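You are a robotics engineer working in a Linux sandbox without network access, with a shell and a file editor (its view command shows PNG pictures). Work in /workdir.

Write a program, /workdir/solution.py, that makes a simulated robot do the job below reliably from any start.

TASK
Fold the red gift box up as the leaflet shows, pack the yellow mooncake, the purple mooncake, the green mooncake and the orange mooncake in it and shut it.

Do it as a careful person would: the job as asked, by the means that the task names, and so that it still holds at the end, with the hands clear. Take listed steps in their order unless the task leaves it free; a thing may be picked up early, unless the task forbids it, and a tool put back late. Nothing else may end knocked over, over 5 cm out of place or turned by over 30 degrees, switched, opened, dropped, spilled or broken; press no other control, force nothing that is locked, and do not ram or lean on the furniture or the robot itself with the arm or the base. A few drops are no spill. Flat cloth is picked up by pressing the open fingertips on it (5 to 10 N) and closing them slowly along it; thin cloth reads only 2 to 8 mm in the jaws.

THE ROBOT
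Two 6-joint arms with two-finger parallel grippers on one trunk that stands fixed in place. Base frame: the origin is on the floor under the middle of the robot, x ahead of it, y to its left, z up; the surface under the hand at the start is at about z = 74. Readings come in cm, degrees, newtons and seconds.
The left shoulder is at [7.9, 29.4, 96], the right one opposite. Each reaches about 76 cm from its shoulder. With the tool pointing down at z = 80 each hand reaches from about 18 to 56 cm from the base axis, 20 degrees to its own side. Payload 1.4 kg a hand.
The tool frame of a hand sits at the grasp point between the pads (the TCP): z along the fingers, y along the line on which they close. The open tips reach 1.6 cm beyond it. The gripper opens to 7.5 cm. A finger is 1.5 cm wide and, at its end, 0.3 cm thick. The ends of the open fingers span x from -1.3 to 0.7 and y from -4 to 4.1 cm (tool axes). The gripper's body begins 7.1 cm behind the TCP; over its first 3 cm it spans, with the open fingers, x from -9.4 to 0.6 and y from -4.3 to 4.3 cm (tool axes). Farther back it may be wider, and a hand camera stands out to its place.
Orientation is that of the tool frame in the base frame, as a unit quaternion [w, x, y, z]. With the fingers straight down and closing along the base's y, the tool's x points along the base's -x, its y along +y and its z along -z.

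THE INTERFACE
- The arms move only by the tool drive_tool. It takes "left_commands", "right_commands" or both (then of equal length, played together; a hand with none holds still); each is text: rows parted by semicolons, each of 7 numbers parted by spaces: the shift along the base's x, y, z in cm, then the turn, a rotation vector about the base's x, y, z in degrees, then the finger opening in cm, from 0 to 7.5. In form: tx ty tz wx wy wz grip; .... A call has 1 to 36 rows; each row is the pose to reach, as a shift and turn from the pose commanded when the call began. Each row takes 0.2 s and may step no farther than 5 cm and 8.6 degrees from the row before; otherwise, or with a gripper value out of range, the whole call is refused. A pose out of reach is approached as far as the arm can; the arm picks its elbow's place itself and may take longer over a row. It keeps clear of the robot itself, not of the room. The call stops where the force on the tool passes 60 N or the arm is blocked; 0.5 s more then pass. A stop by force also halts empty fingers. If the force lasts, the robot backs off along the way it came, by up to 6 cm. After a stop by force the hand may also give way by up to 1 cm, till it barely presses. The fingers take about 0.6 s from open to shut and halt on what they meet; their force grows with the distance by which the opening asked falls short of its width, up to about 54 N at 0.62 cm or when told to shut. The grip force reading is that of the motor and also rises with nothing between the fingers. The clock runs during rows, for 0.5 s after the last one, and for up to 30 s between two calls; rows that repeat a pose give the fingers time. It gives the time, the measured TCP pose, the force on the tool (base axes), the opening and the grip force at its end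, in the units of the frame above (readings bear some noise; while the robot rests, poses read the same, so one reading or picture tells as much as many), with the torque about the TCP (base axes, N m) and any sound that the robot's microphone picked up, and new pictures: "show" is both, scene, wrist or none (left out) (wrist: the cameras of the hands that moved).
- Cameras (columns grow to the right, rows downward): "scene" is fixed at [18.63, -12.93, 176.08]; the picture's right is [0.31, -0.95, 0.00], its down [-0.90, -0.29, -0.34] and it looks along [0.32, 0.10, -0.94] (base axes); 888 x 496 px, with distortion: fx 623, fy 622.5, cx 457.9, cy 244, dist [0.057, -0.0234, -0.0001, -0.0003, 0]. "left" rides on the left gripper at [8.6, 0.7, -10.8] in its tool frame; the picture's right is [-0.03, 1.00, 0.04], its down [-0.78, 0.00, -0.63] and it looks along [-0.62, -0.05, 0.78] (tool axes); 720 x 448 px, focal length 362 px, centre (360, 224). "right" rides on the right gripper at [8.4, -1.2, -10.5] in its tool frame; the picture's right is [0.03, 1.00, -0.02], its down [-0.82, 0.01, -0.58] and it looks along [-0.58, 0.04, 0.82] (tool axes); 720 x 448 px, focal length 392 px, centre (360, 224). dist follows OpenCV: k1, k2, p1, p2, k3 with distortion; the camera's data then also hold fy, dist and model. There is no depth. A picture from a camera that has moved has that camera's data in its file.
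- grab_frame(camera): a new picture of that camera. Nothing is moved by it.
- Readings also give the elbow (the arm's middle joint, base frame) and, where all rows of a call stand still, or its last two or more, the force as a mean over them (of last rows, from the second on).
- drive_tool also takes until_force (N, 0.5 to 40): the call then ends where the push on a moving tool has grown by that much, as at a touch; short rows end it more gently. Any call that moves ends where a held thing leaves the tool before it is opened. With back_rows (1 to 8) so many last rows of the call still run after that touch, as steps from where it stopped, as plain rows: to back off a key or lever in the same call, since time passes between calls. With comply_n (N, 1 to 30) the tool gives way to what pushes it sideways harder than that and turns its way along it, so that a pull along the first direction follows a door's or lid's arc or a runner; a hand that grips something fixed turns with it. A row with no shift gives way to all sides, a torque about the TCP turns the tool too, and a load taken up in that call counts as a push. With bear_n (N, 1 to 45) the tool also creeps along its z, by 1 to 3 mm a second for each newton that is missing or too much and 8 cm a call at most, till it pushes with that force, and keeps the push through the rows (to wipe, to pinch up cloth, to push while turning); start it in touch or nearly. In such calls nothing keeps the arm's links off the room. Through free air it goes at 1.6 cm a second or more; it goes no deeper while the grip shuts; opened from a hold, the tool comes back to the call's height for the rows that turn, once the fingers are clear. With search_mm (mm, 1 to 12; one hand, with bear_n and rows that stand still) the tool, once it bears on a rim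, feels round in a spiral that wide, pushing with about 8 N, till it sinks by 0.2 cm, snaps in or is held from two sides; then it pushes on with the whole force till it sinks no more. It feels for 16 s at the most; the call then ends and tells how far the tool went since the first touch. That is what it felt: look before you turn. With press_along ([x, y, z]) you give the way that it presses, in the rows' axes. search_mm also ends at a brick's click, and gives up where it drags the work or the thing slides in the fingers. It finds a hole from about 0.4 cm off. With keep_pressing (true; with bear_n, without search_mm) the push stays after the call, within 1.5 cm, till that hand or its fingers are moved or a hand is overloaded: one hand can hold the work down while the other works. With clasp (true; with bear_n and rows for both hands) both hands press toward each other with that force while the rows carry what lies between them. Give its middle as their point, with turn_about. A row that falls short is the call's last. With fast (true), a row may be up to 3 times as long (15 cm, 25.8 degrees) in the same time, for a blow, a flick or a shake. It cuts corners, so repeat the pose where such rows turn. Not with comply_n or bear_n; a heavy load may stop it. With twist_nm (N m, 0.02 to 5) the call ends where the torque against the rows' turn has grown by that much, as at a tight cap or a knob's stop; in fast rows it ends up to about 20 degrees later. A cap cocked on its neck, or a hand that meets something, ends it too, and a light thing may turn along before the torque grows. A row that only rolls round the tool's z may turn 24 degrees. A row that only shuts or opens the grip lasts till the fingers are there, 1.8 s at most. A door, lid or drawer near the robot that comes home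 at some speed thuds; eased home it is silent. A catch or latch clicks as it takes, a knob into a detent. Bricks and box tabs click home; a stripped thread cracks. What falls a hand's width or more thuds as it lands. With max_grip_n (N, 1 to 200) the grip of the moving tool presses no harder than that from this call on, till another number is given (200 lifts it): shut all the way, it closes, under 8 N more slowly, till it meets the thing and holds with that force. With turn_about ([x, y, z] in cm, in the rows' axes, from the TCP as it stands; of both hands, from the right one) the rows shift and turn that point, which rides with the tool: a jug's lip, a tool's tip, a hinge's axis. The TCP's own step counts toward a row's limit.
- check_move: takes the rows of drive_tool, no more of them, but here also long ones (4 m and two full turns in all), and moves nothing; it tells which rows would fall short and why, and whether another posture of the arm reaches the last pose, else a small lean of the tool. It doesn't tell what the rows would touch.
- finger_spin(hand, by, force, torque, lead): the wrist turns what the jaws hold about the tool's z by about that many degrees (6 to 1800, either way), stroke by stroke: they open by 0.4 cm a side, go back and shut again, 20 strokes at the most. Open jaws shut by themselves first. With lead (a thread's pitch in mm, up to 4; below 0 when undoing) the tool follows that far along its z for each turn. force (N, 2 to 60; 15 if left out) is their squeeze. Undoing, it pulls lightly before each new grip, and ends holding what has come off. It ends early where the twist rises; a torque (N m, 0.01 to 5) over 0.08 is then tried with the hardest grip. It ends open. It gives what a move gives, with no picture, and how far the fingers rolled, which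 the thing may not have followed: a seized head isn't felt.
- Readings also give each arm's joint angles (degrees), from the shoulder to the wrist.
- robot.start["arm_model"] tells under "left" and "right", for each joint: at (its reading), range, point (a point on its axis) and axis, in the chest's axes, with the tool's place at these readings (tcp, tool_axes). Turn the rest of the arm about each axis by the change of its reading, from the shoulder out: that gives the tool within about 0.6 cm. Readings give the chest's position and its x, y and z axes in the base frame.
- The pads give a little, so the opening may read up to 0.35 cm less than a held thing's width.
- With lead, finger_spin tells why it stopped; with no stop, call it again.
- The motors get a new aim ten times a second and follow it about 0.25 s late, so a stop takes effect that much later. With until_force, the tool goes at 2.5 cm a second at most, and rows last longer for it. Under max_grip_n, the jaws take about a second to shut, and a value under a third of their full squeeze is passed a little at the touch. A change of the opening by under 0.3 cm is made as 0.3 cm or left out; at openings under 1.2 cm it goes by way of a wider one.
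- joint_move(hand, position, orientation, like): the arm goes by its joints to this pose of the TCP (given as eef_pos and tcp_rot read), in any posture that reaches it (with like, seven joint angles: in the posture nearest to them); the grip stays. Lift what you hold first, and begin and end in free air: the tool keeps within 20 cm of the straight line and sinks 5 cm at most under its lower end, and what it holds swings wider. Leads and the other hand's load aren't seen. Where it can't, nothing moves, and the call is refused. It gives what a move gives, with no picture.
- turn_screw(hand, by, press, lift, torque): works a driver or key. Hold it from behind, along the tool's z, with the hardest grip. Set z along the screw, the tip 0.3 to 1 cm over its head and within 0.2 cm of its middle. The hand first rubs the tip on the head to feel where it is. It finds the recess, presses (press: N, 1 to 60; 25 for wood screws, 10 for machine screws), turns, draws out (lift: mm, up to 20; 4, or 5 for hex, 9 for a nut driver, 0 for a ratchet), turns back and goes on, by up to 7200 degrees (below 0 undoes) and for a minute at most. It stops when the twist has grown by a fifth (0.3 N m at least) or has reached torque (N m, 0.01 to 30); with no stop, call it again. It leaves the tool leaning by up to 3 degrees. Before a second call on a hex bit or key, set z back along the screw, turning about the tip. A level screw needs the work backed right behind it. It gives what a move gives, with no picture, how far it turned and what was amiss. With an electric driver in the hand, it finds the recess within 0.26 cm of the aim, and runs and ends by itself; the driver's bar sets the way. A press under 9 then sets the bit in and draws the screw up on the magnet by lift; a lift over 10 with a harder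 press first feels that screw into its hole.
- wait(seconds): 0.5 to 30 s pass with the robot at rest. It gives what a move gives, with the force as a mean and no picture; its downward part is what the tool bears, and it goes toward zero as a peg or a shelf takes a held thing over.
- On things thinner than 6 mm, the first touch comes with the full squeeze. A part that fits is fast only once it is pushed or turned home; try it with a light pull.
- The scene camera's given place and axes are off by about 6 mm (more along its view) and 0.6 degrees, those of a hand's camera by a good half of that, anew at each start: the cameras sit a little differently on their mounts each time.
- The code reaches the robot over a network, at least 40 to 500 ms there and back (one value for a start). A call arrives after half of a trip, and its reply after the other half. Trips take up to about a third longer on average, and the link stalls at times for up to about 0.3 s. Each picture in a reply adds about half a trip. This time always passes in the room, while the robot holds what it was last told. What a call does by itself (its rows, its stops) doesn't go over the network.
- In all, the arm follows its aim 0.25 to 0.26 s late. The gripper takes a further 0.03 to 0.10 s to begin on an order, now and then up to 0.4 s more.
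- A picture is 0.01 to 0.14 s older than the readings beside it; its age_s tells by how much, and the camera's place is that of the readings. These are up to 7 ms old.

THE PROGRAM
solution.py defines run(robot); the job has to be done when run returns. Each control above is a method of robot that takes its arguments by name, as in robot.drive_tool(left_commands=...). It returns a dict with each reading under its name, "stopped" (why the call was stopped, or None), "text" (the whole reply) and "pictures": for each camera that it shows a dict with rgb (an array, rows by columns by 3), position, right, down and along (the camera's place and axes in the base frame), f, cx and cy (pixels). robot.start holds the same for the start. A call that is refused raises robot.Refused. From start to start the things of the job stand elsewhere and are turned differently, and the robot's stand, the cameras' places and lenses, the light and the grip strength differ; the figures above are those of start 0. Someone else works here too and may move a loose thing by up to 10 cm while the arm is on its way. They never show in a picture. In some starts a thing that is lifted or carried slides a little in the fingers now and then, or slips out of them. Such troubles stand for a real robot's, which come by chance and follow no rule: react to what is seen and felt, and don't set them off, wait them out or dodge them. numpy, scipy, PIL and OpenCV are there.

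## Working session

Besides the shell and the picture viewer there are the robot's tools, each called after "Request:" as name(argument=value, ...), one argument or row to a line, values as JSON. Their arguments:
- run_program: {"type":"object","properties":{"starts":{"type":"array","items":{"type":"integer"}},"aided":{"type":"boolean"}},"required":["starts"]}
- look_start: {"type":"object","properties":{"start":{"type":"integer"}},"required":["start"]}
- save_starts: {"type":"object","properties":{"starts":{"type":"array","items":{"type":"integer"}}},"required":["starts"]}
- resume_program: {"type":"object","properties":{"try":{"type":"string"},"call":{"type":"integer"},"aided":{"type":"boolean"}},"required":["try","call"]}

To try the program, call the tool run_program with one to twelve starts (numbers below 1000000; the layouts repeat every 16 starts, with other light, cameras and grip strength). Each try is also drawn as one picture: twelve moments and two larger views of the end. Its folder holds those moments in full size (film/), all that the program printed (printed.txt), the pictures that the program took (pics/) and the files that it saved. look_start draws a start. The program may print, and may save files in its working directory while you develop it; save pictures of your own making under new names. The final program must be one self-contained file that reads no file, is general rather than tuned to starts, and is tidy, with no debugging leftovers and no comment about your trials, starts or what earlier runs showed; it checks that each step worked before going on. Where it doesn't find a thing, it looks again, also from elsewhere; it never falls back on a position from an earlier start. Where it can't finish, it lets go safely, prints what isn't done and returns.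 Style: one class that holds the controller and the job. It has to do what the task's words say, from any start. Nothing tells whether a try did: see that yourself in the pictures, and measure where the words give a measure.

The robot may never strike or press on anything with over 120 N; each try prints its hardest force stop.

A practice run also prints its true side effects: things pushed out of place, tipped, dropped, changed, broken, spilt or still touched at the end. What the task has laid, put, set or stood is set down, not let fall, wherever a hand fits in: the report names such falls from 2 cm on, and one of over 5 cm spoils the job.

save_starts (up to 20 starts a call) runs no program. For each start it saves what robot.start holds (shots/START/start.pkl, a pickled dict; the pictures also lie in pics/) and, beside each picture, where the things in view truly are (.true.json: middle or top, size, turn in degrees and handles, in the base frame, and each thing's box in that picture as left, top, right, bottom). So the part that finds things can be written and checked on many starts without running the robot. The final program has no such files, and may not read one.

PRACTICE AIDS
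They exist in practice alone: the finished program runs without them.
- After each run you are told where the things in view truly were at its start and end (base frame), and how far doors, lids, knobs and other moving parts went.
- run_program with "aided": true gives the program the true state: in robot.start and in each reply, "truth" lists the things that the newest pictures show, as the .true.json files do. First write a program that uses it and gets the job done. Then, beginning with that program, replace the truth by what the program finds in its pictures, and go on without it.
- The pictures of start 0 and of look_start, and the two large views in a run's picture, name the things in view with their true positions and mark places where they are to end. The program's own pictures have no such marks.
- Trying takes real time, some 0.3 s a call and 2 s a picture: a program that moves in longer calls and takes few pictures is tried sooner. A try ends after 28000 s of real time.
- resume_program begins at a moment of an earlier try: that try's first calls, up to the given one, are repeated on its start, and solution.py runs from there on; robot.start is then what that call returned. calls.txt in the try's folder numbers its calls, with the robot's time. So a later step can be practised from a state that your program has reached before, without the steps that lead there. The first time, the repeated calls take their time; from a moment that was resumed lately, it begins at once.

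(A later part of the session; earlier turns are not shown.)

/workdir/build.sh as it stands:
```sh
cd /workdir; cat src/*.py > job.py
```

```bash
cd /workdir; cat src/d_job.py
```

```text
    # ------------------------------------------------------------------------ handling

    def park(self, hand):
        self.travel(hand, Way((33, 34, 97), tool(0, 15), 7.5), WORLD)
        self.idle.add(hand)

    @staticmethod
    def gazing(axes, target, distance=30):
        """The waypoint from which the hand's camera has the target in clear view beside the open fingers."""
        return Way(target - axes @ (distance * np.array([-.42, 0, .9]) + EYE), axes, 7.5)

    def first_look(self):
        """Finds the blank and the leaflet, if need be with further views from elsewhere."""
        views = [self.view(camera, picture) for camera, picture in self.robot.start['pictures'].items()]
        state, doubt = self.state, self.doubt
        for spot in (None, (42, 0, TABLE), (36, 20, TABLE)):
            if spot:
                for hand in SIDE:
                    self.travel(hand, self.gazing(tool(-55, 25), spot, 42), WORLD)
                    views.append(self.view(hand))
                    self.park(hand)
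                views.append(self.view('scene'))
            self.state, self.doubt = state.copy(), doubt.copy()
            self.find_blank(views)
            share = self.observe(views=views[-3:])
            self.find_leaflet(views)
            if share > .6:
                return
        raise Unfinished('the blank is not to be found')

    def survey(self):
        """Finds the blank and learns, by looking at it from several sides, where the hands truly are."""
        self.first_look()
        self.park('right')
        seen = []
        for hand in SIDE:
            views = []
            for yaw, ahead, inward, distance in ((-10, 20, 25, 30), (-65, 25, 0, 30), (-30, 25, -15, 34), (15, 10, 25, 34)):
                self.travel(hand, self.roomiest(hand, [
                    self.gazing(tool(yaw - SIDE[hand] * self.state[3] - round_by, ahead, inward), (x, 3, 0), distance)
                    for x in (5, 10) for round_by in (0, 25, -25, 50)]))
                views.append(self.view(hand))
                self.observe(views=views[-1:])
            self.find_fingertips(views)
            self.travel(hand, Way((38, 30, 99), tool(-25, 30), 7.5), WORLD)
            seen.append(self.view(hand))
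            self.park(hand)
        seen.append(self.view('scene'))
        if self.observe(views=seen[-1:]) < .5:
            raise Unfinished('the blank is not to be seen')
        self.find_leaflet(seen)
        self.table_front = self.on_table(self.obstacles('left')[0].data)[:, 0].min() + 2

    def hold_down(self, hand, at, axes, grip, force):
        """Pins the card to the table."""
        spot = np.array([*at, CARD])
        self.travel(hand, Way(spot + 4 * Z, axes, grip))
        self.move(hand, Way(spot + Z), Way(spot), Way(), Way(push=-force * Z), speed=1)
        self.holding.add(hand)

    def hold_floor(self, hand, wall=90):
        """Pins the box by its floor, clear of the lid up to this angle of the back wall."""
        ways = [Way(np.array([x, 3, CARD]), tool(yaw, ahead, inward), 0, -24 * Z) for x in (-1, -3) for ahead in (25, 35)
                for yaw, inward in ((-45, 0), (-15, 0), (-50, -15), (-75, -15), (-75, -28), (-100, -28), (-100, 0))]
        way = self.roomiest(hand, ways, 4.5, angles={'back wall': wall})
        self.hold_down(hand, way.at[:2], way.axes, way.grip, 24)

    def slide_box(self, hand, goal):
        """Slides the box, which the hand has pinched, over the table to a place."""
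        start, push = self.state[:4].copy(), self.frame(hand)[1].T @ self.push[hand]
        self.move(hand, Way(push=0 * Z))
        held = Way(*self.tip(hand))
        span = goal[:3] + turn(Z * goal[3]) @ held.at - start[:3] - turn(Z * start[3]) @ held.at
        places = np.linspace(start, goal, 3 + int(np.linalg.norm(span) / .8 + abs(goal[3] - start[3]) / 3))
        self.play(hand, [(self.solve(hand, held._replace(at=held.at + .1 * Z), place), self.grip[hand], 0 * Z) for place in places])
        self.state[:4] = goal + np.r_[(self.frame(hand, goal)[1] @ (self.tip(hand, place=goal)[0] - held.at))[:2], 0, 0]
        self.move(hand, held._replace(push=push))
        self.expect(slide=2)

    def astride_flap(self, hand, flap, angle, grip=0, away=0):
        """The waypoint with the jaws astride a wing or the tuck of the raised lid."""
        x, y = (RIDGE + 2.2, 6.2) if flap == 'tuck flap' else (FLOOR_X + WALL + 4.5, LID_Y + 2.8)
        spin, shift = self.posed(hand, flap, {flap: angle})
        axes = spin @ turn(Y * 90) @ tool(-90, np.interp(self.angle('back wall'), (55, 80), (88, 72)))
        return Way(spin @ (x, y + away, CARD / 2) + shift, axes, grip)

    def take_flap(self, hand, flap):
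        self.travel(hand, self.astride_flap(hand, flap, self.angle(flap), 4, 6))
        self.move(hand, self.astride_flap(hand, flap, self.angle(flap), 4), speed=1)
        self.settle(hand)
        self.pinch(hand)

    def leave_flap(self, hand):
        at, axes = self.tip(hand, self.aim[hand])
        self.move(hand, Way(grip=3), Way(), Way(at - 6 * axes[:, 2]))

    def slide_blank(self, hand, goal):
        wing = hand + ' lid wing'
        self.park(OTHER[hand])
        self.take_flap(hand, wing)
        self.slide_box(hand, goal)
        self.leave_flap(hand)
        self.inspect(hand, 'back wall')

    def slide_tray(self, hand, goal):
        self.park(OTHER[hand])
        if self.locked:
            self.hold_wall(hand)
        else:
            self.hold_front(hand, 0)
        self.slide_box(hand, goal)
        self.inspect(hand, 'front wall')

    def let_go(self, hand, opening=2.6):
        """Eases the push, opens the jaws and draws the hand up and back."""
        at, axes = self.tip(hand)
        self.holding.discard(hand)
        self.move(hand, Way(push=0 * Z), Way(grip=max(self.width(hand), opening)), Way(), Way(at - 3 * axes[:, 2] + 5 * Z))
        self.idle.add(hand)

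    def lever(self, hand, panel, spot, length, axes):
        """Bends a flat flap up: one finger pins the card at a spot of the crease, the other's pad lifts the edge."""
        span, edge, notches = 7.5, np.array([spot[0], spot[1] + length, 0]), round((7.5 - length) / .31)
        lead = 1.25 * (notches - 5)      # spare opening allows for a greater error in the hand's tilt

        def tilted(angle, about, reach, **more):
            return Way(about + turn(X * angle) @ Y * reach, turn(X * angle) @ axes, **more)

        def levered(angle):
            return tilted(angle, edge - span * Y + CARD * Z, span / 2, push=-26 * Z)

        self.park(OTHER[hand])
        beside = tilted(-4.5 - lead, edge + .9 * Y, -span / 2, grip=span)
        self.travel(hand, beside._replace(at=beside.at + 4 * Z))
        self.move(hand, Way(beside.at + Z), speed=1)
        self.settle(hand)
        self.contact[hand] = outer = Y @ axes * SIDE[hand] * span / 2
        self.move(hand, Way(beside.at - .15 * Z), Way(), Way(push=-3 * Z), Way(beside.at + (0, -1.6, -.15), push=(0, -2.5, -3)), speed=.4)
        edge[1] = self.tip(hand)[0][1] + span / 2
        self.move(hand, tilted(-4 - lead, edge, -span / 2, push=(0, -2, -8)), Way(push=(0, -1.5, -26)))
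        steps = list(np.linspace(-2.2 - lead, -.2, notches))    # the jaws close bit by bit as the load passes to the inner finger
        for angle in np.arange(-3.5 - lead, 6, .5):
            self.contact[hand] = outer * np.interp(angle, (-4, -.5), (1, -1))
            self.move(hand, tilted(angle, edge, -span / 2), Way())
            while steps and max(turn_of(self.tip(hand)[1] @ axes.T)[0], angle - 5) > steps[0]:
                self.play(hand, [(self.aim[hand], self.grip[hand] - .31, self.push[hand])] * 2, max_grip_n=10)
                span, steps = self.width(hand), steps[1:]
            if not steps:
                break
        self.move(hand, *map(levered, np.r_[angle:angle + 4:.5, angle + 5:48:9j]))
        self.dwell(3)
        self.move(hand, *map(levered, np.linspace(48, 24, 5)))
        self.move(hand, Way(grip=span, push=-2 * Z), Way(grip=7.5, push=0 * Z))
        self.move(hand, Way(self.tip(hand)[0] + (0, 2, 5)), speed=1)
        self.expect({panel: 18}, slide=2)
        self.inspect(hand, panel)

    def inspect(self, hand, *panels, otherwise=None):
        """Looks at these panels, from further sides too while their creases stay in doubt."""
        spin, shift = self.posed(hand, panels[0], {})
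        target = spin[:, :2] @ (PANELS[panels[0]].outline.mean(0) * (1, SIDE[hand])) + shift
        distance, aheads = 32, (15, 0, 30, 45, 60)
        if target[2] > 6:
            target, distance, aheads = np.array([3, 1, min(target[2], 11)]), 37, (40, 25, 55)
        for yaw, inward in ((-60, 0), (-20, 20), (-95, 0)):
            self.travel(hand, self.roomiest(hand, [self.gazing(tool(yaw, ahead, inward), target, distance) for ahead in aheads]))
            self.idle.add(hand)
            if self.observe(hand, 'scene', otherwise=otherwise) < SURE:
                self.refind()
            elif all(self.doubt[CREASE[name], CREASE[name]] < 16 for name in panels):
                break

    def refind(self):
        """Searches for a box that is not as expected, and sets it down again if it has rocked back."""
        hands = [hand for hand in SIDE if hand in self.idle]
        for hand in hands:
            self.travel(hand, self.gazing(tool(-55, 25), (42, 0, TABLE), 42), WORLD)
            self.idle.add(hand)
        if not self.holding and not self.locked:
            self.expect({'back wall': min(self.angle('back wall'), set_after(90))})
        views, state, doubt, results = [self.view(camera) for camera in (*hands, 'scene')], self.state, self.doubt, []
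        for rock in (0, self.angle('back wall')):
            self.state, self.doubt = self.search(views, np.r_[state[:ROCK], rock]), doubt.copy()
            self.expect({name: self.angle(name) for name in CREASE if abs(self.angle(name)) > 8 and name not in self.locked}, 2)
            results.append((self.observe(views=views), self.state, self.doubt))
        share, self.state, self.doubt = max(results, key=lambda result: result[0])
        if share < SURE:
            self.state, self.doubt = state, doubt
            raise Unfinished('the box is not to be made out')
        if self.state[ROCK] > 10:
            arc = [Way(FLOOR_X * X + turn(Y * rock) @ (-7, 3, CARD), tool(-70, 25, 15), 0)
                   for rock in np.linspace(self.state[ROCK] + 20, 0, 9)]
            self.travel('left', arc[0])
            self.move('left', *arc, speed=.6)
            self.state[ROCK] = 0
            self.let_go('left')
            self.expect(slide=2)

    def squeeze(self, hand, force):
        self.play(hand, [(self.aim[hand], 0, self.push[hand])] * 5, max_grip_n=force)

    def pinch(self, hand, force=50, thickness=CARD):
        self.squeeze(hand, force)
        if not thickness / 3 < self.width(hand) < thickness + .6:
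            raise Unfinished(f'the {hand} hand has missed the card')

    def dwell(self, seconds=5):
        """Gives a bent crease the time to set."""
        self.take(self.robot.wait(seconds=seconds))

    def posed(self, hand, panel, angles):
        """The turn and the shift of a panel at these crease angles, in the terms of the hand's waypoints."""
        mirror = np.array([1, SIDE[hand], 1])
        spin, shift = (part[NAMES.index(panel)] for part in panel_frames(np.r_[WORLD, self.bent(angles)[4:]]))
        return mirror[:, None] * spin * mirror, shift * mirror

    def hooked(self, hand, panel, edge, angles, hook, depth, gap=0):
        """The waypoint at which the pad of the hindmost finger bears a panel's edge, and later its tip the face.

        `hook` gives the axes, the opening, and the push toward the panel's crease and on its face."""
        spin, shift = self.posed(hand, panel, angles)
        out = np.cross(Z, PANELS[panel].axis) * (1, SIDE[hand], 1)
        spoke, face = spin @ out, spin[:, 2]
        on_pad = spoke @ out > -hook.axes[:, 2] @ out
        forward = -np.sign(hook.axes[:, 1] @ out) * hook.axes[:, 1]
        pad = np.cross(forward, np.cross(out, Z)) if on_pad else spoke
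        at = spin @ (*edge, 0) + shift - depth * pad - (gap + .1) * face + forward * hook.grip / 2
        return hook._replace(at=at, push=np.array([-spoke, face]).T @ hook.push * (gap <= 0))

    def against(self, hand, panel, spot, angle, axes, gap=0):
        """The waypoint at which the shut fingers hold a panel at an angle, near a spot of its outside."""
        index, (_, pivot, hinge, outline) = NAMES.index(panel), PANELS[panel]
        mirror = np.array([1, SIDE[hand], 1])
        spin, shift = (part[index] for part in panel_frames(np.r_[WORLD, self.bent({panel: angle})[4:]]))
        spin, spot = mirror[:, None] * spin, np.array([*spot, 0]) * mirror
        edges = FINGER_EDGES @ axes.T @ spin
        level = edges[FINGER_EDGES[:, 2] == 0]
        weights = np.exp(5 * level[:, 2])
        tip = spot - weights @ level / weights.sum()
        edges += tip
        over = (BOUNDS[index, :, :2] @ edges[:, :2].T < BOUNDS[index, :, 2:]).all(0)
        tip[2] -= edges[over, 2].max(initial=0) + gap
        strain = max(0, angle - max(self.angle(panel), set_after(angle))) * (gap <= 0)
        force = SPRING * np.ptp(outline @ hinge[:2]) * strain / np.cross(hinge, spot - pivot)[2]
        return Way(spin @ tip + shift * mirror, axes, 0, force * spin[:, 2])

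    @staticmethod
    def spread(way, grip):
        """The waypoint with the jaws open and the inner finger where the shut ones were."""
        return way._replace(at=way.at + way.axes[:, 1] * grip / 2, grip=grip)

    @staticmethod
    def on_wing(lid, wing, out, grip, wall=None):
        """The waypoint with the jaws astride a wing, for these slopes of the lid, the wing and the back wall."""
        wall = lid if wall is None else wall
        rise, face = turn(-Y * lid)[:, ::2].T
        spoke, across = cos(wing) * Y + sin(wing) * face, sin(wing) * Y - cos(wing) * face
        along = -cos(12) * spoke + sin(12) * rise
        at = ((FLOOR_X, LID_Y, CARD / 2) + turn(-Y * wall) @ X * WALL + 6.5 * rise + out * spoke
              - across * (grip - CARD) / 2)
        return Way(at, np.array([np.cross(across, along), across, along]).T, grip, face * wall / 30)

    def on_side_flap(self, slope, out, grip):
        way = self.on_wing(0, slope, out, grip)
        return Way(way.at + (-19, FLOOR_Y + WALL + WALL_TOP - LID_Y, 0), way.axes @ turn(-Y * 18), grip)

    def bend_side_flap(self, hand):
        flap = hand + ' inner wall'
        self.bend(flap, 10, lambda: self.lever(hand, flap, (.3, FLOOR_Y + WALL + WALL_TOP), FLAP - WALL - WALL_TOP, tool(0, 25)))

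    def hold_side_flap(self, hand):
        self.bend_side_flap(hand)
        under, lift = self.on_side_flap(37, 0, 4.5), min(1.1, self.angle(hand + ' inner wall') / 21)
        self.travel(hand, under._replace(at=under.at + (0, 8, 3)))
        self.move(hand, Way(under.at + (0, 7.5, lift)), speed=.7)
< truncated lines 276-356 >
... self.travel(hand, way._replace(at=way.at - 6 * way.axes[:, 2]))
        self.move(hand, way, speed=1)
        self.settle(hand)
        self.pinch(hand)
        self.slide_box(hand, np.r_[42, self.state[1:3], 3 * SIDE[hand]])
        self.swing_front_wall(hand, start, 141, hold)

    def swing_front_wall(self, hand, start, most, hold):
        def swing(*ends):
            self.move(hand, *(self.astride_front(hand, angle, 0, hold)._replace(push=-max(0, angle - rest) / 18 * Z)
                              for angle in np.linspace(*ends, 9)), speed=.7)

        rest = set_after(most)
        swing(start, most)
        self.dwell(8)
        swing(most, rest)
        self.expect({'front wall': rest})
        self.leave_flap(hand)
        self.inspect(hand, 'front wall')

    def steady(self, hand, hold, panel):
        """Has the other hand take hold of the box, unless it has one, and looks how the panel lies then."""
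        if OTHER[hand] not in self.holding:
            self.expect()
            self.inspect(hand, panel)
            hold(OTHER[hand])
            self.expect()
            self.inspect(hand, panel)

    def fold_ear(self, hand, wall, angle=150):
        """Turns an ear of a standing wall in, and so far beyond that it stays along the floor's edge."""
        ear, end = f'{hand} {wall} ear', END[wall]

        def behind(angle, gap=0):
            axes = tool(np.clip((angle - 35) / 2, 0, 50), 0, 55) if end > 0 else tool(-85, 48, np.interp(angle, (50, 140), (-22, 15)))
            return self.against(hand, ear, (9.5 * end, EAR_Y + 4.2), angle, axes, gap)

        self.steady(hand, self.hold_front, ear)
        start = min(self.angle(ear), 0) - 10 * (end < 0)
        first = behind(start, 1.2)
        self.travel(hand, first._replace(at=first.at + (0, 4, 3)))
        self.move(hand, Way(first.at + ((0, 3.6, 0) if end > 0 else (-1, 5, 0))), first)
        self.follow(hand, map(behind, np.arange(angle, start + 10, -14)[::-1]))
        self.dwell()
        self.move(hand, *(behind(a, .3) for a in np.linspace(angle - 10, 60, 6)))
        self.move(hand, Way(self.tip(hand)[0] + (0, 2, 4)))
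        self.expect({ear: set_after(angle)})
        self.inspect(hand, ear)

    def astride_ear(self, hand, wall, fold=90, grip=0):
        ear = hand + ' back ear'
        spin, shift = self.posed(hand, ear, {'back wall': wall, ear: fold})
        return Way(spin @ (9.5, EAR_Y + 3.5, CARD / 2) + shift, tool(0, wall - 43), grip)

    def draw_near(self, hand):
        """Slides the box, which the hand has pinched, so near that the arm need not stretch for the back ear."""
        way = self.astride_ear(hand, self.angle('back wall'))
        places = np.linspace(self.state[:4], np.r_[min(41, self.state[0]), self.state[1:4]], 6)
        self.slide_box(hand, max(places, key=lambda place: min(self.solve(hand, way, place)[2], -35)))

    def hold_ear(self, hand):
        """Pinches the back wall's folded ear, the handle by which the wall is righted and the box held."""
        way = self.astride_ear(hand, self.angle('back wall'), self.angle(hand + ' back ear'), 3)
        self.travel(hand, way._replace(at=way.at - 5.5 * way.axes[:, 2]))
        self.move(hand, way, speed=1)
        self.settle(hand)
        self.pinch(hand)
        self.holding.add(hand)
        self.lower_ear(hand, 72)

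    def lower_ear(self, hand, wall):
        """Turns the back wall to an angle by the ear that the hand holds."""
        at, hinge, start = self.tip(hand)[0], PANELS['back wall'].pivot, self.angle('back wall')
        for angle in np.linspace(start, wall, 3)[1:]:
            spin = turn(Y * (start - angle))
            self.move(hand, Way(hinge + spin @ (at - hinge), tool(0, angle - 43), 0, (30 - angle) / 7 * Z), speed=.5)
        self.expect({'back wall': wall, hand + ' back ear': 90}, 1, 5)

    def hold_front(self, hand, force=18):
        """Pins the box at the foot of the front wall, which the jaws hold a little short of upright."""
        def astride(angle, height, grip):
            return self.astride_front(hand, angle, grip, (height, 4.3, 32))

        start = self.angle('front wall')
        self.travel(hand, astride(start, 8.5, 3.5))
        self.move(hand, astride(start, 5, 3.5), astride(84, 2, 3), speed=1)
        self.settle(hand)
        self.move(hand, astride(84, 1.2, 1.5), speed=.5)
        self.pinch(hand, 30)
        self.move(hand, astride(84, .3, 0), Way(push=-force * Z))
        self.holding.add(hand)
        self.expect({'front wall': 84}, 1, 3)

    def raise_side(self, hand):
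        """Stands a side wall up by the edge of its inner half."""
        chain = [f'{hand} {name}' for name in SIDE_WALL]
        self.steady(hand, self.hold_wall if self.locked else self.hold_front, chain[2])
        start = [self.angle(name) for name in chain]

        def lifted(angle, gap=0):
            angles = dict(zip(chain, np.maximum(start, (angle, angle / 6, 20 * (angle > 5)))))
            hook = Way(None, tool(0, 22, np.interp(angle, (30, 90), (50, 32))), 4.5, (0, angle / 80))
            return self.hooked(hand, chain[2], (-1, FLOOR_Y + FLAP), angles, hook, 2.6, gap)

        first = lifted(0)
        first.at[2] = max(first.at[2], 2.2)
        self.travel(hand, Way(first.at + (0, 3.5, 3), first.axes, first.grip))
        self.move(hand, Way(first.at + 3.5 * Y), speed=.7)
        self.settle(hand)
        self.move(hand, first, Way(), Way(), *map(lifted, range(10, 91, 10)), speed=.7)
        self.dwell()
        self.move(hand, *(lifted(angle, .6) for angle in range(80, 39, -10)))
        at = self.tip(hand)[0]
        self.move(hand, Way(at + (0, 2.5, 1)), Way(at + (0, 3, 5)))
        self.expect({chain[0]: 50, chain[2]: 20})
        self.inspect(hand, chain[0], chain[2])

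    def roll_side(self, hand):
        """Rolls a side wall's inner half over the ears with one finger while the other holds the outer half."""
        chain = [f'{hand} {name}' for name in SIDE_WALL]
        start = [self.angle(name) for name in chain]

        def rolled(outer, bend, lean, gap=0):
            bend = max(bend, start[1] + start[2] - 10)
            top = max(bend / 3, bend - 90)
            spin, shift = self.posed(hand, chain[2], dict(zip(chain, (outer, top, bend - top))))
            at = spin @ (np.interp(bend, (30, 110), (.5, 1.2)), FLOOR_Y + FLAP - 1.5, -.2 - gap) + shift
            across = (.2 + gap + (FLOOR_Y - at[1]) * sin(outer) + at[2] * cos(outer)) / sin(outer + lean)
            return self.spread(Way(at, tool(0, 47, lean), push=-3 * Z * (bend > 100)), across if bend > outer + 7 else 6)

        first = rolled(start[0], start[1] + start[2], 40, 1.5)
        self.travel(hand, first._replace(at=first.at + (0, 2, 2)))
        self.move(hand, first)
        self.settle(hand)
        self.move(hand, rolled(55, 15, 40), rolled(60, 20, 40), rolled(70, 25, 40), rolled(82, 28, 40), rolled(86, 50, 40), speed=.7)
        for bend, lean in ((70, 36), (90, 30), (110, 24), (135, 18), (155, 10), (170, 0)):
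            self.move(hand, rolled(88, bend, lean), speed=.5, max_grip_n=10)
            if bend == 110 and hand == self.first:
                self.lower_ear(OTHER[hand], 91)
        self.squeeze(hand, 10)
        self.squeeze(hand, 40)
        self.holding.add(hand)
        self.expect(dict(zip(chain, (90, 58, 122))), 1, 2)

    def seat_tabs(self, hand):
        """Presses the rolled wall down with the palm while the inner finger alone holds its tabs over the slots."""
        def bearing_down(force, outward=0, gap=0):
            axes = tool(0, 47) @ turn(-X * .7 * outward)
            return Way((-3.4, 9.4, WALL + 2 * CARD + gap) - axes @ HEEL, axes, 2.2, outward * Y - force * Z)

        self.clicks, self.contact[hand] = 0, HEEL
        self.move(OTHER[hand], Way(push=-20 * Z))
        for outward in (8, 10, 7, 11, 9):
            self.move(hand, bearing_down(0, outward, .7), Way(), Way(), Way(), speed=.4)
            for force in (6, 14, 22, 29, 35):
                if not self.clicks:
                    self.move(hand, bearing_down(force, outward), speed=.4)
                    self.dwell(1.5)
            seated = self.clicks > 0
            if seated:
                self.move(hand, bearing_down(34, 5))
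                self.dwell(4)
            self.move(hand, bearing_down(15), bearing_down(0), bearing_down(0, 0, .6))
            self.squeeze(hand, 40)
            if seated:
                break
        self.move(OTHER[hand], Way(push=0 * Z))
        return self.clicks > 0

    def hold_wall(self, hand):
        """Pins the finished tray by its side wall; only a hand that leans well back stays clear of a folded wing."""
        winged = self.angle(hand + ' lid wing') > 70
        ways = [Way(np.array([-1.5, EAR_Y, 3.9]), tool(0, ahead), 3, -20 * Z) for ahead in (46, 39, 32, 25, 18)]
        way = ways[0] if winged else max(ways, key=lambda way: min(0, self.room(hand, way, self.things(), 9)))
        self.travel(hand, way._replace(at=way.at + (-2, 0, 4.5)))
        self.move(hand, Way(way.at), speed=1)
        self.settle(hand)
        self.pinch(hand, 50, 3 * CARD)
        self.move(hand, Way(push=-(13 if winged else 16) * Z))
        self.holding.add(hand)

    def twist(self, hand, flap, most):
        """Pinches a flap of the raised lid and turns it to an angle."""
        rest = set_after(most)
        self.recentre(hand)
        self.steady(hand, self.hold_wall, 'lid')
        self.take_flap(hand, flap)
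        self.move(hand, *(self.astride_flap(hand, flap, angle) for angle in np.linspace(self.angle(flap), most, 9)), speed=.7)
        self.dwell()
        self.move(hand, *(self.astride_flap(hand, flap, angle) for angle in np.linspace(most, rest, 4)))
        self.leave_flap(hand)
        self.expect({flap: rest})
        self.inspect(hand, flap, 'lid')

    def fold_wing(self, hand):
        """Turns a wing round onto the lid and presses it flat there, so that it springs back only to upright."""
        wing = hand + ' lid wing'
        self.bend(wing, 45, lambda: self.twist(hand, wing, 104))
        self.steady(hand, self.hold_wall, 'lid')
        spin, shift = self.posed(hand, 'lid', {})
        crease = spin @ (FLOOR_X + WALL + 4.8, LID_Y, 0) + shift

        def sweeping(before, beside, grip, push=(0, 0)):
            return self.spread(Way(crease + (-before, beside, 0), tool(-90, 71), push=-np.array([*push, 0])), grip)

        self.travel(hand, sweeping(3.3, 6.5, 5.2))
        self.move(hand, sweeping(3.3, 3, 5.2))
        self.follow(hand, [sweeping(3.7, 1, 5.2, (.8, 2.5)), sweeping(3.7, 0, 5.2, (.2, 3)),
                           sweeping(3.5, -1.3, 4.6, (0, 3)), sweeping(2.7, -2.4, 3, (0, 3))])
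        self.move(hand, sweeping(1.2, -3.1, 1.3, (0, 1.5)), speed=.6, max_grip_n=50)
        self.dwell(10)
        self.move(hand, sweeping(3, -2.5, 4), sweeping(3.7, 0, 5), sweeping(3.7, 6, 5))
        self.expect({wing: 100})
        self.inspect(hand, wing)

    def hold_rim(self, hand):
        """Pins the tray by the top of its side wall, from outside the sweep of the lid."""
        way = Way(np.array([-3.3, 9.2, WALL + .8]), tool(-90, 66), 4)
        self.travel(hand, way._replace(at=way.at + (0, 2, 3)))
        self.move(hand, Way(way.at + .7 * Z), speed=.7)
        self.settle(hand)
        self.move(hand, Way(way.at - .2 * Z), Way(), Way(push=-20 * Z), speed=.4)
        self.holding.add(hand)
        if self.tip(hand)[0][2] < WALL - 2:
            raise Unfinished(f'the {hand} hand has slipped off the wall')

    def astride_ridge(self, hand, lid, tuck, gap=0):
        """The waypoint with one fingertip on the tuck and, once the lid is low enough, the other on the lid."""
        angles, points, faces = {'lid': lid, 'tuck flap': tuck, 'back wall': 90}, [], []
        for panel, x in (('tuck flap', 3.2), ('lid', -2.3)):
            spin, shift = self.posed(hand, panel, angles)
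            points.append(spin @ (RIDGE + x, -1, -.2) + shift)
            faces.append(spin[:, 2])
        span = points[1] - points[0]
        axes = tool(-90, np.interp(lid, (0, 45), (42, 20)), -max(-8, bearing(span[0], span[2])))
        way = Way(points[0] - gap * axes[:, 2], axes, push=(faces[0] * (tuck - 45) / 14 + faces[1] * lid / 30) * (gap <= 0))
        return self.spread(way, np.linalg.norm(span))

    def open_lid(self, hand):
        """Stands the lid up again, with a finger's pad under the tuck that has stayed outside."""
        def under(lid, gap=0, away=0):
            spin, shift = self.posed(hand, 'tuck flap', {'lid': lid})
            axes = turn(-Y * min(lid + self.angle('tuck flap'), 85)) @ tool(-90, 72)
            push = spin[:, 2] * min(0, lid - 50) / 25 * (gap <= 0)
            return self.spread(Way(spin @ (RIDGE + 3.3, 5.5 + away, CARD + gap) + shift, axes, push=push), 5.5)

        self.steady(hand, self.hold_rim, 'lid')
        start = self.angle('lid')
        self.travel(hand, under(start, 2.7, 6))
        self.settle(hand)
        self.move(hand, under(start, 2.7), under(start), speed=.7)
        self.steer(hand, map(under, np.linspace(start, -14, 10)))
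        self.dwell(10)
        self.move(hand, under(0, 1), under(10, 1.5), under(10, 1.5, 6))
        self.expect({'lid': 10, 'tuck flap': 50})
        self.inspect(hand, 'tuck flap', 'lid')

    def on_lid(self, hand, lid, force, lean=0):
        """The waypoint with the fingertips pressing on the lid, close to its ridge."""
        spin, shift = self.posed(hand, 'lid', {'lid': lid, 'back wall': 90})
        axes, grip = tool(-90, 20, -lean), 4.6 - lean / 55
        return Way(spin @ (RIDGE - 2.3, -1, -.2) + shift - axes[:, 1] * grip / 2, axes, grip, force * spin[:, 2])

    def shut_lid(self, hand):
        """Lowers the lid and bends the tuck in behind the front wall."""
        self.steady(hand, self.hold_rim, 'lid')
        lid, tuck = self.angle('lid'), self.angle('tuck flap')
        path = np.r_[np.linspace((lid, tuck), (52, 68), 8), np.linspace((52, 75), (55, 114), 7), np.linspace((57, 114), (72, 106), 6)]
        self.travel(hand, self.astride_ridge(hand, lid, tuck, 2))
        self.move(hand, self.astride_ridge(hand, lid, tuck, .2), speed=.6)
        self.steer(hand, [self.astride_ridge(hand, *angles) for angles in path])
        self.move(hand, self.on_lid(hand, 74, 3, 40), speed=.7)
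        self.release()
        self.move(hand, *(self.on_lid(hand, lid, 4, lean) for lid, lean in ((80, 27), (83, 17), (86, 8), (88, 0))), speed=.4)
        self.press_lid(hand)

    def press_lid(self, hand):
        if hand in self.idle:
            self.travel(hand, self.on_lid(hand, self.angle('lid') - 15, 0))
        self.move(hand, self.on_lid(hand, 90, 4), speed=.4)
        self.move(hand, self.on_lid(hand, 91, 15))
        self.dwell(10)
        self.lid_home = self.tip(hand)[0][2] < WALL + .6
        self.let_go(hand)
        self.expect({'lid': 90, 'tuck flap': 90}, spread=8)
        self.inspect(hand, 'lid', otherwise={'lid': 55, 'tuck flap': 55})
```

```bash
cd /workdir; cat src/c_move.py | sed -n 1,255p
```

```text
    # ------------------------------------------------------------------------ moving

    def frame(self, hand, place=None):
        """Origin and axes in which a hand's waypoints are given; the right hand's are mirrored."""
        place = self.state if place is None else place
        return np.array(place[:3]), turn(Z * place[3]) * (1, SIDE[hand], 1)

    def tip(self, hand, motors=None, place=None):
        """Where the fingertips are, in the terms of the hand's waypoints."""
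        origin, frame = self.frame(hand, place)
        at, axes = true_links(self.state, hand, self.motors(hand) if motors is None else motors)[3]
        return frame.T @ (at - origin), frame.T @ axes * (1, SIDE[hand], 1)

    def solve(self, hand, way, place=None):
        """The motor angles that truly bring the fingertips to a waypoint."""
        origin, frame = self.frame(hand, place)
        error, foot = self.state[ARM[hand]], shoulder(hand)
        base = turn(error[3:6])
        at = foot + base.T @ (origin + frame @ way.at - foot - error[:3])
        axes = base.T @ (frame @ way.axes * (1, SIDE[hand], 1)) @ turn(-error[12:])
        return solve_arm(hand, at, axes, error[6:12])

    def clearance(self, hand, motors, grip, obstacles, bare=0):
        """The arm's gaps to the cakes and the other arm, the box, the table, the trunk, the leaflet and the walls.

        The last `bare` cm of the fingers may touch the box and the table."""
        card, spheres = obstacles
        body = self.body(hand, motors, grip)
        at, radius = body[:, :3], body[:, 3]
        counts = np.r_[np.tile(-FINGER[:, 2] > bare, 2), np.ones(len(body) - 2 * len(FINGER), bool)]
        x, y, z = ((at - self.leaflet[:3]) @ turn(Z * self.leaflet[3])).T
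        stand = np.c_[z * sin(LEAFLET_LEAN) - x * cos(LEAFLET_LEAN), np.abs(y) - LEAFLET_HALF,
                      z - LEAFLET_LENGTH * cos(LEAFLET_LEAN)] - 1
        gaps = [(cdist(at, spheres[:, :3]) - spheres[:, 3]).min(1) - radius,
                (card.query(at, distance_upper_bound=12)[0] - radius - CARD)[counts],
                (at[:, 2] - radius - self.state[2])[counts]]
        for outside in (np.maximum(TRUNK[0] - at, at - TRUNK[1]), stand):
            gaps.append(np.linalg.norm(np.maximum(outside, 0), axis=1) + np.minimum(outside.max(1), 0) - radius)
        gaps[3] = np.r_[gaps[3], (np.linalg.norm(at - shoulder(hand) + 2 * Z, axis=1) - radius - 7)[:-len(UPPER_LINK)]]
        gaps[4] = np.r_[gaps[4], TABLE_HALF - np.abs(y) - radius]
        return np.array([gap.min() for gap in gaps])

    def bent(self, angles):
        """The estimate with some creases at other angles."""
        state = self.state.copy()
        for name, angle in (angles or {}).items():
            state[CREASE[name]] = angle
        return state

    def obstacles(self, hand, angles=None):
        turns, shifts = panel_frames(self.bent(angles))
        card = np.einsum('pij,pj->pi', turns[FACES[0], :, :2], FACES[1]) + shifts[FACES[0]]
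        return cKDTree(card), np.vstack([self.body(OTHER[hand]), self.cake_spheres()])

    def things(self, but=None):
        """The obstacles without a cake and without the other arm, which can make way."""
        return self.obstacles('left')[0], np.vstack([np.zeros(4), self.cake_spheres(but)])

    def room(self, hand, way, obstacles, bare=0, place=None):
        """How freely a hand takes a pose: its least gap, less what it misses the pose by."""
        motors = self.solve(hand, way, place)
        at, axes = self.tip(hand, motors, place)
        miss = 3 * np.linalg.norm(at - way.at) + np.linalg.norm(turn_of(axes @ way.axes.T)) / 5
        gap = min(self.clearance(hand, motors, way.grip, obstacles, bare).min(), 2)
        if way.push is not None:
            asked = motors + self.give(hand, motors, self.frame(hand, place)[1] @ way.push)
            gap = min(gap, self.clearance(hand, asked, way.grip, obstacles)[3])
        return gap - miss

    def roomiest(self, hand, ways, bare=0, place=None, angles=None):
        """The first of the poses that leave the most room."""
        obstacles = self.obstacles(hand, angles)
        return max(ways, key=lambda way: round(self.room(hand, way, obstacles, bare, place), 1))

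    def give(self, hand, motors, push):
        """How far the soft joints give under a push."""
        arm = links(hand, motors)[3][1] @ self.contact[hand]
        return np.degrees(jacobian(hand, motors).T @ np.r_[push + .6 * Z, np.cross(arm, push * Z)] / 100 / STIFFNESS)

    def command(self, hand, motors, push):
        """The pose to ask for: beyond the wanted one by what the joints stick, sag and give."""
        friction = np.array([.3, .3 + .024 * np.linalg.norm(jacobian(hand, motors)[:2, 0]), .9, 1.05, .85, 1])
        aim = motors + friction * self.drag[hand] + self.give(hand, motors, push) + self.trim[hand]
        tip, axes = links(hand, np.clip(aim, LOWEST - 2, HIGHEST + 2))[3]
        return tip - TCP_TO_TIP * axes[:, 2], axes

    def drive(self, hand, poses, **options):
        """One call through as many of the poses as it takes; tells how many are done and why it ended early."""
        origin, axes = self.commanded[hand]
        path, (at, spin) = [], self.commanded[hand]
        for i, (goal, goal_spin, grip) in enumerate(poses[:36]):
            shift, swing = goal - at, turn_of(goal_spin @ spin.T)
            count = 1 + int(max(np.linalg.norm(shift) / 4.8, np.linalg.norm(swing) / 8.4))
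            path += [(at + shift * t, turn(swing * t) @ spin, grip, int(i + t)) for t in np.arange(1, count + 1) / count]
            at, spin = goal, goal_spin
        path = path[:36]
        text = ';'.join(' '.join(f'{number:.3f}' for number in (*(at - origin), *turn_of(spin @ axes.T), grip))
                        for at, spin, grip, _ in path)
        self.take(self.robot.drive_tool(**{hand + '_commands': text}, **options))
        why = self.reading['stopped'] or ''.join(self.reading[key] for key in self.reading if 'out of reach' in key)
        if not why:
            self.commanded[hand] = path[-1][:2]
            return path[-1][3], ''
        for halted in SIDE if self.reading['stopped'] else [hand]:
            self.commanded[halted] = self.read_tcp(halted)
            self.adrift.add(halted)
        row, short = re.search(r'row (\d+)', why), re.search(r'short by ([\d.]+) cm and ([\d.]+) degrees', why)
        if not row:
            return 0, why
        at, spin, _, done = path[min(int(row[1]), len(path)) - 1]
        if short and not self.reading['stopped']:       # under a push the command lies beyond the pose that is read
            backs = self.commanded[hand][0] - at, turn_of(self.commanded[hand][1] @ spin.T)
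            shift, swing = (back * min(1, float(by) / (np.linalg.norm(back) + 1e-9)) for back, by in zip(backs, short.groups()))
            self.commanded[hand] = at + shift, turn(swing) @ spin
        return done, why

    def play(self, hand, rows, **options):
        """Drives a hand through rows of motor angles, opening and push (base axes)."""
        poses = []
        for motors, grip, push in rows:
            self.drag[hand] = np.clip(self.drag[hand] + (motors - self.aim[hand]) / .4, -1, 1)
            self.aim[hand], self.grip[hand], self.push[hand] = motors, grip, push
            poses.append((*self.command(hand, motors, push), np.clip(grip, 0, 7.5)))
        stops = 0
        while poses:
            done, why = self.drive(hand, poses, **options)
            poses, stops = poses[done:], stops + bool(why)
            if stops > 3 or (self.reading['stopped'] and 'left the tool' not in why):
                self.aim[hand], self.push[hand] = self.motors(hand), np.zeros(3)
                raise Unfinished(f'the {hand} hand was stopped: {why}')
            if self.reading['stopped']:
                other = OTHER[hand]
                self.drive(other, [(*self.command(other, self.aim[other], self.push[other]), self.grip[other])])

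    def settle(self, hand):
        """Takes up, in free air, what the joints have stayed off their aim."""
        for _ in range(4):
            miss = self.aim[hand] - self.motors(hand)
            if np.linalg.norm(jacobian(hand, self.aim[hand])[:3] @ np.radians(miss)) < .12 or hand in self.adrift:
                break
            drag = np.where(np.abs(miss) > .12, np.sign(miss), self.drag[hand])
            self.trim[hand] += np.clip(miss, -1, 1) * np.where(drag * self.drag[hand] > .6, .6, -.4)
            self.drag[hand] = np.where(drag * self.drag[hand] > .6, self.drag[hand], .8 * drag)
            self.play(hand, [(self.aim[hand], self.grip[hand], self.push[hand])])

    def regain(self, hand):
        """After a stop the robot's commanded pose is unknown; a move by the joints sets it anew."""
        at, axes = self.command(hand, self.aim[hand], np.zeros(3))
        x, y, z, w = Rotation.from_matrix(axes).as_quat()
        try:
            self.take(self.robot.joint_move(hand=hand, position=at.tolist(), orientation=[w, x, y, z],
                                            like=self.reading[hand + '_joint angles']))
        except self.robot.Refused:
            return
        self.commanded[hand] = at, axes
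        self.adrift.discard(hand)

    def rows(self, hand, ways, speed=1.5, place=None):
        """Rows along straight lines through the waypoints, at `speed` cm a row."""
        frame = self.frame(hand, place)[1]
        last = Way(*self.tip(hand, self.aim[hand], place), self.grip[hand], frame.T @ self.push[hand])
        rows = []
        for way in ways:
            way = Way(*(old if new is None else np.asarray(new, float) for old, new in zip(last, way)))
            shift, spin, gain = way.at - last.at, turn_of(way.axes @ last.axes.T), way.push - last.push
            count = 1 + int(max(np.linalg.norm(shift) / speed, np.linalg.norm(spin) / 6,
                                np.linalg.norm(gain) / 3, abs(way.grip - last.grip) / 2 / speed))
            for t in np.arange(1, count + 1) / count:
                motors = self.solve(hand, Way(last.at + shift * t, turn(spin * t) @ last.axes), place)
                rows.append((motors, last.grip + (way.grip - last.grip) * t, frame @ (last.push + gain * t)))
            last = way
        return rows

    def move(self, hand, *ways, speed=1.5, place=None, **options):
        self.play(hand, self.rows(hand, ways, speed, place), **options)

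    def follow(self, hand, ways):
        """Pushes card along the waypoints, step by step, and harder by as much as the fingertips lag."""
        extra = 0
        for way in ways:
            along = way.push / (np.linalg.norm(way.push) + 1e-9)
            self.move(hand, way._replace(push=way.push + extra * along), speed=.7)
            slope = jacobian(hand, self.aim[hand])[:3].T @ self.frame(hand)[1] @ along
            lag = (self.tip(hand, self.aim[hand])[0] - self.tip(hand)[0]) @ along
            extra = np.clip(extra + .8 * lag / max(.3, (slope ** 2 / STIFFNESS).sum() / 100), -2, 5)

    def steer(self, hand, ways):
        """Like `follow`, for card that gives way in any direction; the other hand holds the box against the push."""
        extra, down = np.zeros(3), self.push[OTHER[hand]] * Z
        for way in ways:
            self.move(OTHER[hand], Way(push=down - .8 * (way.push + extra) * X))
            self.move(hand, way._replace(push=way.push + extra), speed=.7)
            slope = jacobian(hand, self.aim[hand])[:3].T @ self.frame(hand)[1]
            lag = self.tip(hand, self.aim[hand])[0] - self.tip(hand)[0]
            if np.linalg.norm(lag) > 2:
                self.move(hand, Way(self.tip(hand)[0] - lag, push=0 * Z))
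                self.move(OTHER[hand], Way(push=down))
                raise Unfinished(f'the {hand} hand is held up')
            extra += .8 * np.linalg.solve(slope.T / STIFFNESS @ slope / 100 + .2 * np.eye(3), lag)
            extra /= max(1, np.linalg.norm(extra) / 4)
        self.move(OTHER[hand], Way(push=down))

    @staticmethod
    def sweep(hand, stops):
        """Evenly spaced motor angles through the stops."""
        path = []
        for a, b in zip(stops, stops[1:]):
            rate = jacobian(hand, (a + b) / 2) @ np.radians(b - a)
            count = 1 + int(max(np.linalg.norm(rate[:3]) / 2.5, np.degrees(np.linalg.norm(rate[3:])) / 7,
                                np.abs(b - a).max() / 8))
            path += list(np.linspace(a, b, count + 1)[1:])
        return path

    def route(self, hand, goal, grip):
        """Motor angles through free air to the goal, and the least gaps once the hand is under way."""
        obstacles = self.obstacles(hand)
        ends, grips = (self.aim[hand], goal), (self.grip[hand], grip)
        poses = [links(hand, end)[3] for end in ends]
        wanted = [min(2, self.clearance(hand, *end, obstacles).min()) for end in zip(ends, grips)]
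        chance = np.random.default_rng(0)
        best = None
        for attempt in range(60):
            lift = Z * (2 + attempt % 5 * 4) + chance.normal(size=(2, 3)) * min(attempt // 5 * 2, 7)
            vias = [solve_arm(hand, at + by, axes) for (at, axes), by in zip(poses, lift)] if attempt else []
            path = self.sweep(hand, [ends[0], *vias, ends[1]])
            path = [(motors, grips[2 * i + 2 > len(path)]) for i, motors in enumerate(path)]
            gaps = np.array([self.clearance(hand, *row, obstacles) for row in path])
            steps = np.arange(len(path))
            short = np.minimum(2, np.minimum(wanted[0] + .3 * steps, wanted[1] + .3 * steps[::-1])) - gaps.min(1)
            cost = (np.maximum(short, 0) ** 2).sum() + .02 * len(path)
            if best is None or cost < best[0]:
                best = cost, path, gaps[len(path) // 3:].min(0)
            if short.max() < .3:
                break
        return best[1:]

    def travel(self, hand, way, place=None):
        """Brings the hand to a waypoint, round whatever stands between; an idle other hand makes way."""
        if hand in self.holding:
            self.let_go(hand)
        grip, goal = self.grip[hand] if way.grip is None else way.grip, self.solve(hand, way, place)
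        self.idle.discard(hand)
        path, gaps = self.route(hand, goal, grip)
        other = self.body(OTHER[hand])
        near = min((cdist(body[:, :3], other[:, :3]) - body[:, 3:] - other[:, 3]).min()
                   for body in (self.body(hand, *row) for row in path[len(path) // 3:]))
        if near < 4 and OTHER[hand] in self.idle:
            self.park(OTHER[hand])
            path, gaps = self.route(hand, goal, grip)
        if gaps[[0, 2, 3]].min() < -1:
            raise Unfinished(f'the {hand} hand has no free way')
        self.trim[hand], self.contact[hand] = np.zeros(6), np.zeros(3)
        self.play(hand, [(*row, np.zeros(3)) for row in path])
        if hand in self.adrift:
            self.regain(hand)
```

```bash
cd /workdir; cat ct.py; cat pk.py; cat mont.py; cat st.sh; cat go.sh; ls runs/168_start319 | head; ls runs/168_start319/pics | grep png | awk -F_ '$1>=660 && $1<=975' | tr '\n' ' '; cat runs/168_start319/printed.txt | head
```

```text
import sys,re
L=[l.split() for l in open('runs/%s/calls.txt'%sys.argv[1])]
t={int(l[0]):(float(l[1]),l[3][0]) for l in L if l and l[0].isdigit()};t[0]=(0,'')
if len(sys.argv)>2: print(' '.join('%d:%s%.1f'%(i,t[i][1],t[i][0]-t[i-1][0]) for i in range(int(sys.argv[2]),int(sys.argv[3])+1)))
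else: print(sys.argv[1],[(i,t[i][0],round(t[i][0]-t[i-1][0],1)) for i in t if i and (t[i][1]=='w' and 1.95<t[i][0]-t[i-1][0]<3 or t[i][1]=='j')])
# last wrist picture before the lid is lowered: the one with most purple+green pixels among the late ones
import sys,glob,cv2,numpy as np,os
out=[]
for d in sorted(glob.glob('runs/%s_*'%sys.argv[1])):
    fs=sorted([f for f in glob.glob(d+'/pics/*.png') if 'scene' not in f],key=lambda f:int(os.path.basename(f).split('_')[0]))[-7:]
    def sc(f):
        h=cv2.cvtColor(cv2.imread(f),cv2.COLOR_BGR2HSV).astype(int);ok=(h[...,1]>70)&(h[...,2]>40)
        return min((ok&(h[...,0]>45)&(h[...,0]<85)).sum(),(ok&(h[...,0]>120)&(h[...,0]<160)).sum())
    out.append(max(fs,key=sc))
os.system('python3 mont.py 4 450 '+' '.join(out))
import cv2,numpy as np,sys
def mont(files,out='/workdir/v/m.png',cols=2,w=None,flip=True):
    ims=[]
    for f in files:
        im=cv2.imread(f)
        if flip and ('_left' in f or '_right' in f): im=np.ascontiguousarray(im[::-1,::-1])
        im=np.clip(255*(im/255.)**0.75,0,255).astype(np.uint8)
        if w: im=cv2.resize(im,(w,int(im.shape[0]*w/im.shape[1])),interpolation=cv2.INTER_AREA)
        cv2.putText(im,'/'.join(f.split('/')[-3::2]),(4,14),0,0.5,(0,255,255),1)
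        ims.append(im)
    H=max(i.shape[0] for i in ims);W=max(i.shape[1] for i in ims)
    rows=(len(ims)+cols-1)//cols
    m=np.zeros((rows*H,cols*W,3),np.uint8)
    for k,i in enumerate(ims): m[k//cols*H:k//cols*H+i.shape[0],k%cols*W:k%cols*W+i.shape[1]]=i
    cv2.imwrite(out,m)
if __name__=='__main__':
    mont(sys.argv[3:],cols=int(sys.argv[1]),w=int(sys.argv[2]) or None)
S1="s.survey();s.make_room()";S2="s.fold_end_walls()";S3="s.fold_ears()";S4="s.fold_side_walls()";S5="s.pack_cakes()";S6="s.fold_lid_flaps()";S7="s.close_box()"
# usage: go.sh "step;step" [try call]
cd /workdir; sh build.sh; python3 -c "import job" || exit 1
R=None; [ -n "$2" ] && R="('$2',$3)"
cat > solution.py <<EOT
import sys; sys.path.insert(0,'/workdir')
from dev import *
def run(robot): Dev(robot).go("""$1""".split(';'),$R)
EOT
calls.txt
film
film.png
pics
printed.txt
solution.py
664_right.png 665_scene.png 676_left.png 680_left.png 683_left.png 701_left.png 707_left.png 709_left.png 715_left.png 717_left.png 723_left.png 725_left.png 731_left.png 738_left.png 739_right.png 740_scene.png 742_left.png 743_scene.png 745_left.png 752_right.png 755_left.png 757_left.png 764_right.png 781_left.png 782_scene.png 806_left.png 808_right.png 814_right.png 830_left.png 831_scene.png 849_right.png 851_left.png 857_left.png 872_right.png 873_scene.png 905_left.png 907_left.png 909_right.png 914_right.png 930_left.png 931_scene.png 962_right.png In trying to pack the orange mooncake, the orange mooncake cannot be picked up.
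```

```bash
cd /workdir; P=runs/168_start319/pics; python3 mont.py 4 450 $P/806_left.png $P/849_right.png $P/851_left.png $P/857_left.png $P/872_right.png $P/873_scene.png $P/905_left.png $P/907_left.png $P/930_left.png $P/931_scene.png $P/962_right.png; python3 ct.py 168_start319 849 910
```

```text
849:d0.8 850:d0.9 851:d1.2 852:d0.9 853:d0.8 854:d0.9 855:d0.8 856:d1.5 857:d1.4 858:d2.7 859:d1.0 860:d1.7 861:g0.1 862:d2.0 863:g0.1 864:d2.0 865:g0.2 866:d2.5 867:d0.9 868:d0.8 869:d0.9 870:g0.1 871:d1.8 872:d0.8 873:d0.9 874:d0.8 875:d0.9 876:d1.4 877:d1.7 878:d2.2 879:d2.3 880:d2.2 881:d2.1 882:d2.2 883:d2.4 884:d1.9 885:d1.4 886:g0.1 887:g0.2 888:d3.5 889:d6.8 890:d0.8 891:d0.9 892:d1.0 893:d0.8 894:d2.1 895:d0.8 896:d1.1 897:d0.8 898:d1.1 899:d0.8 900:d0.9 901:d0.8 902:d1.1 903:d1.8 904:d0.9 905:d0.9 906:d0.8 907:d0.8 908:d1.3 909:d0.8 910:d1.0
```

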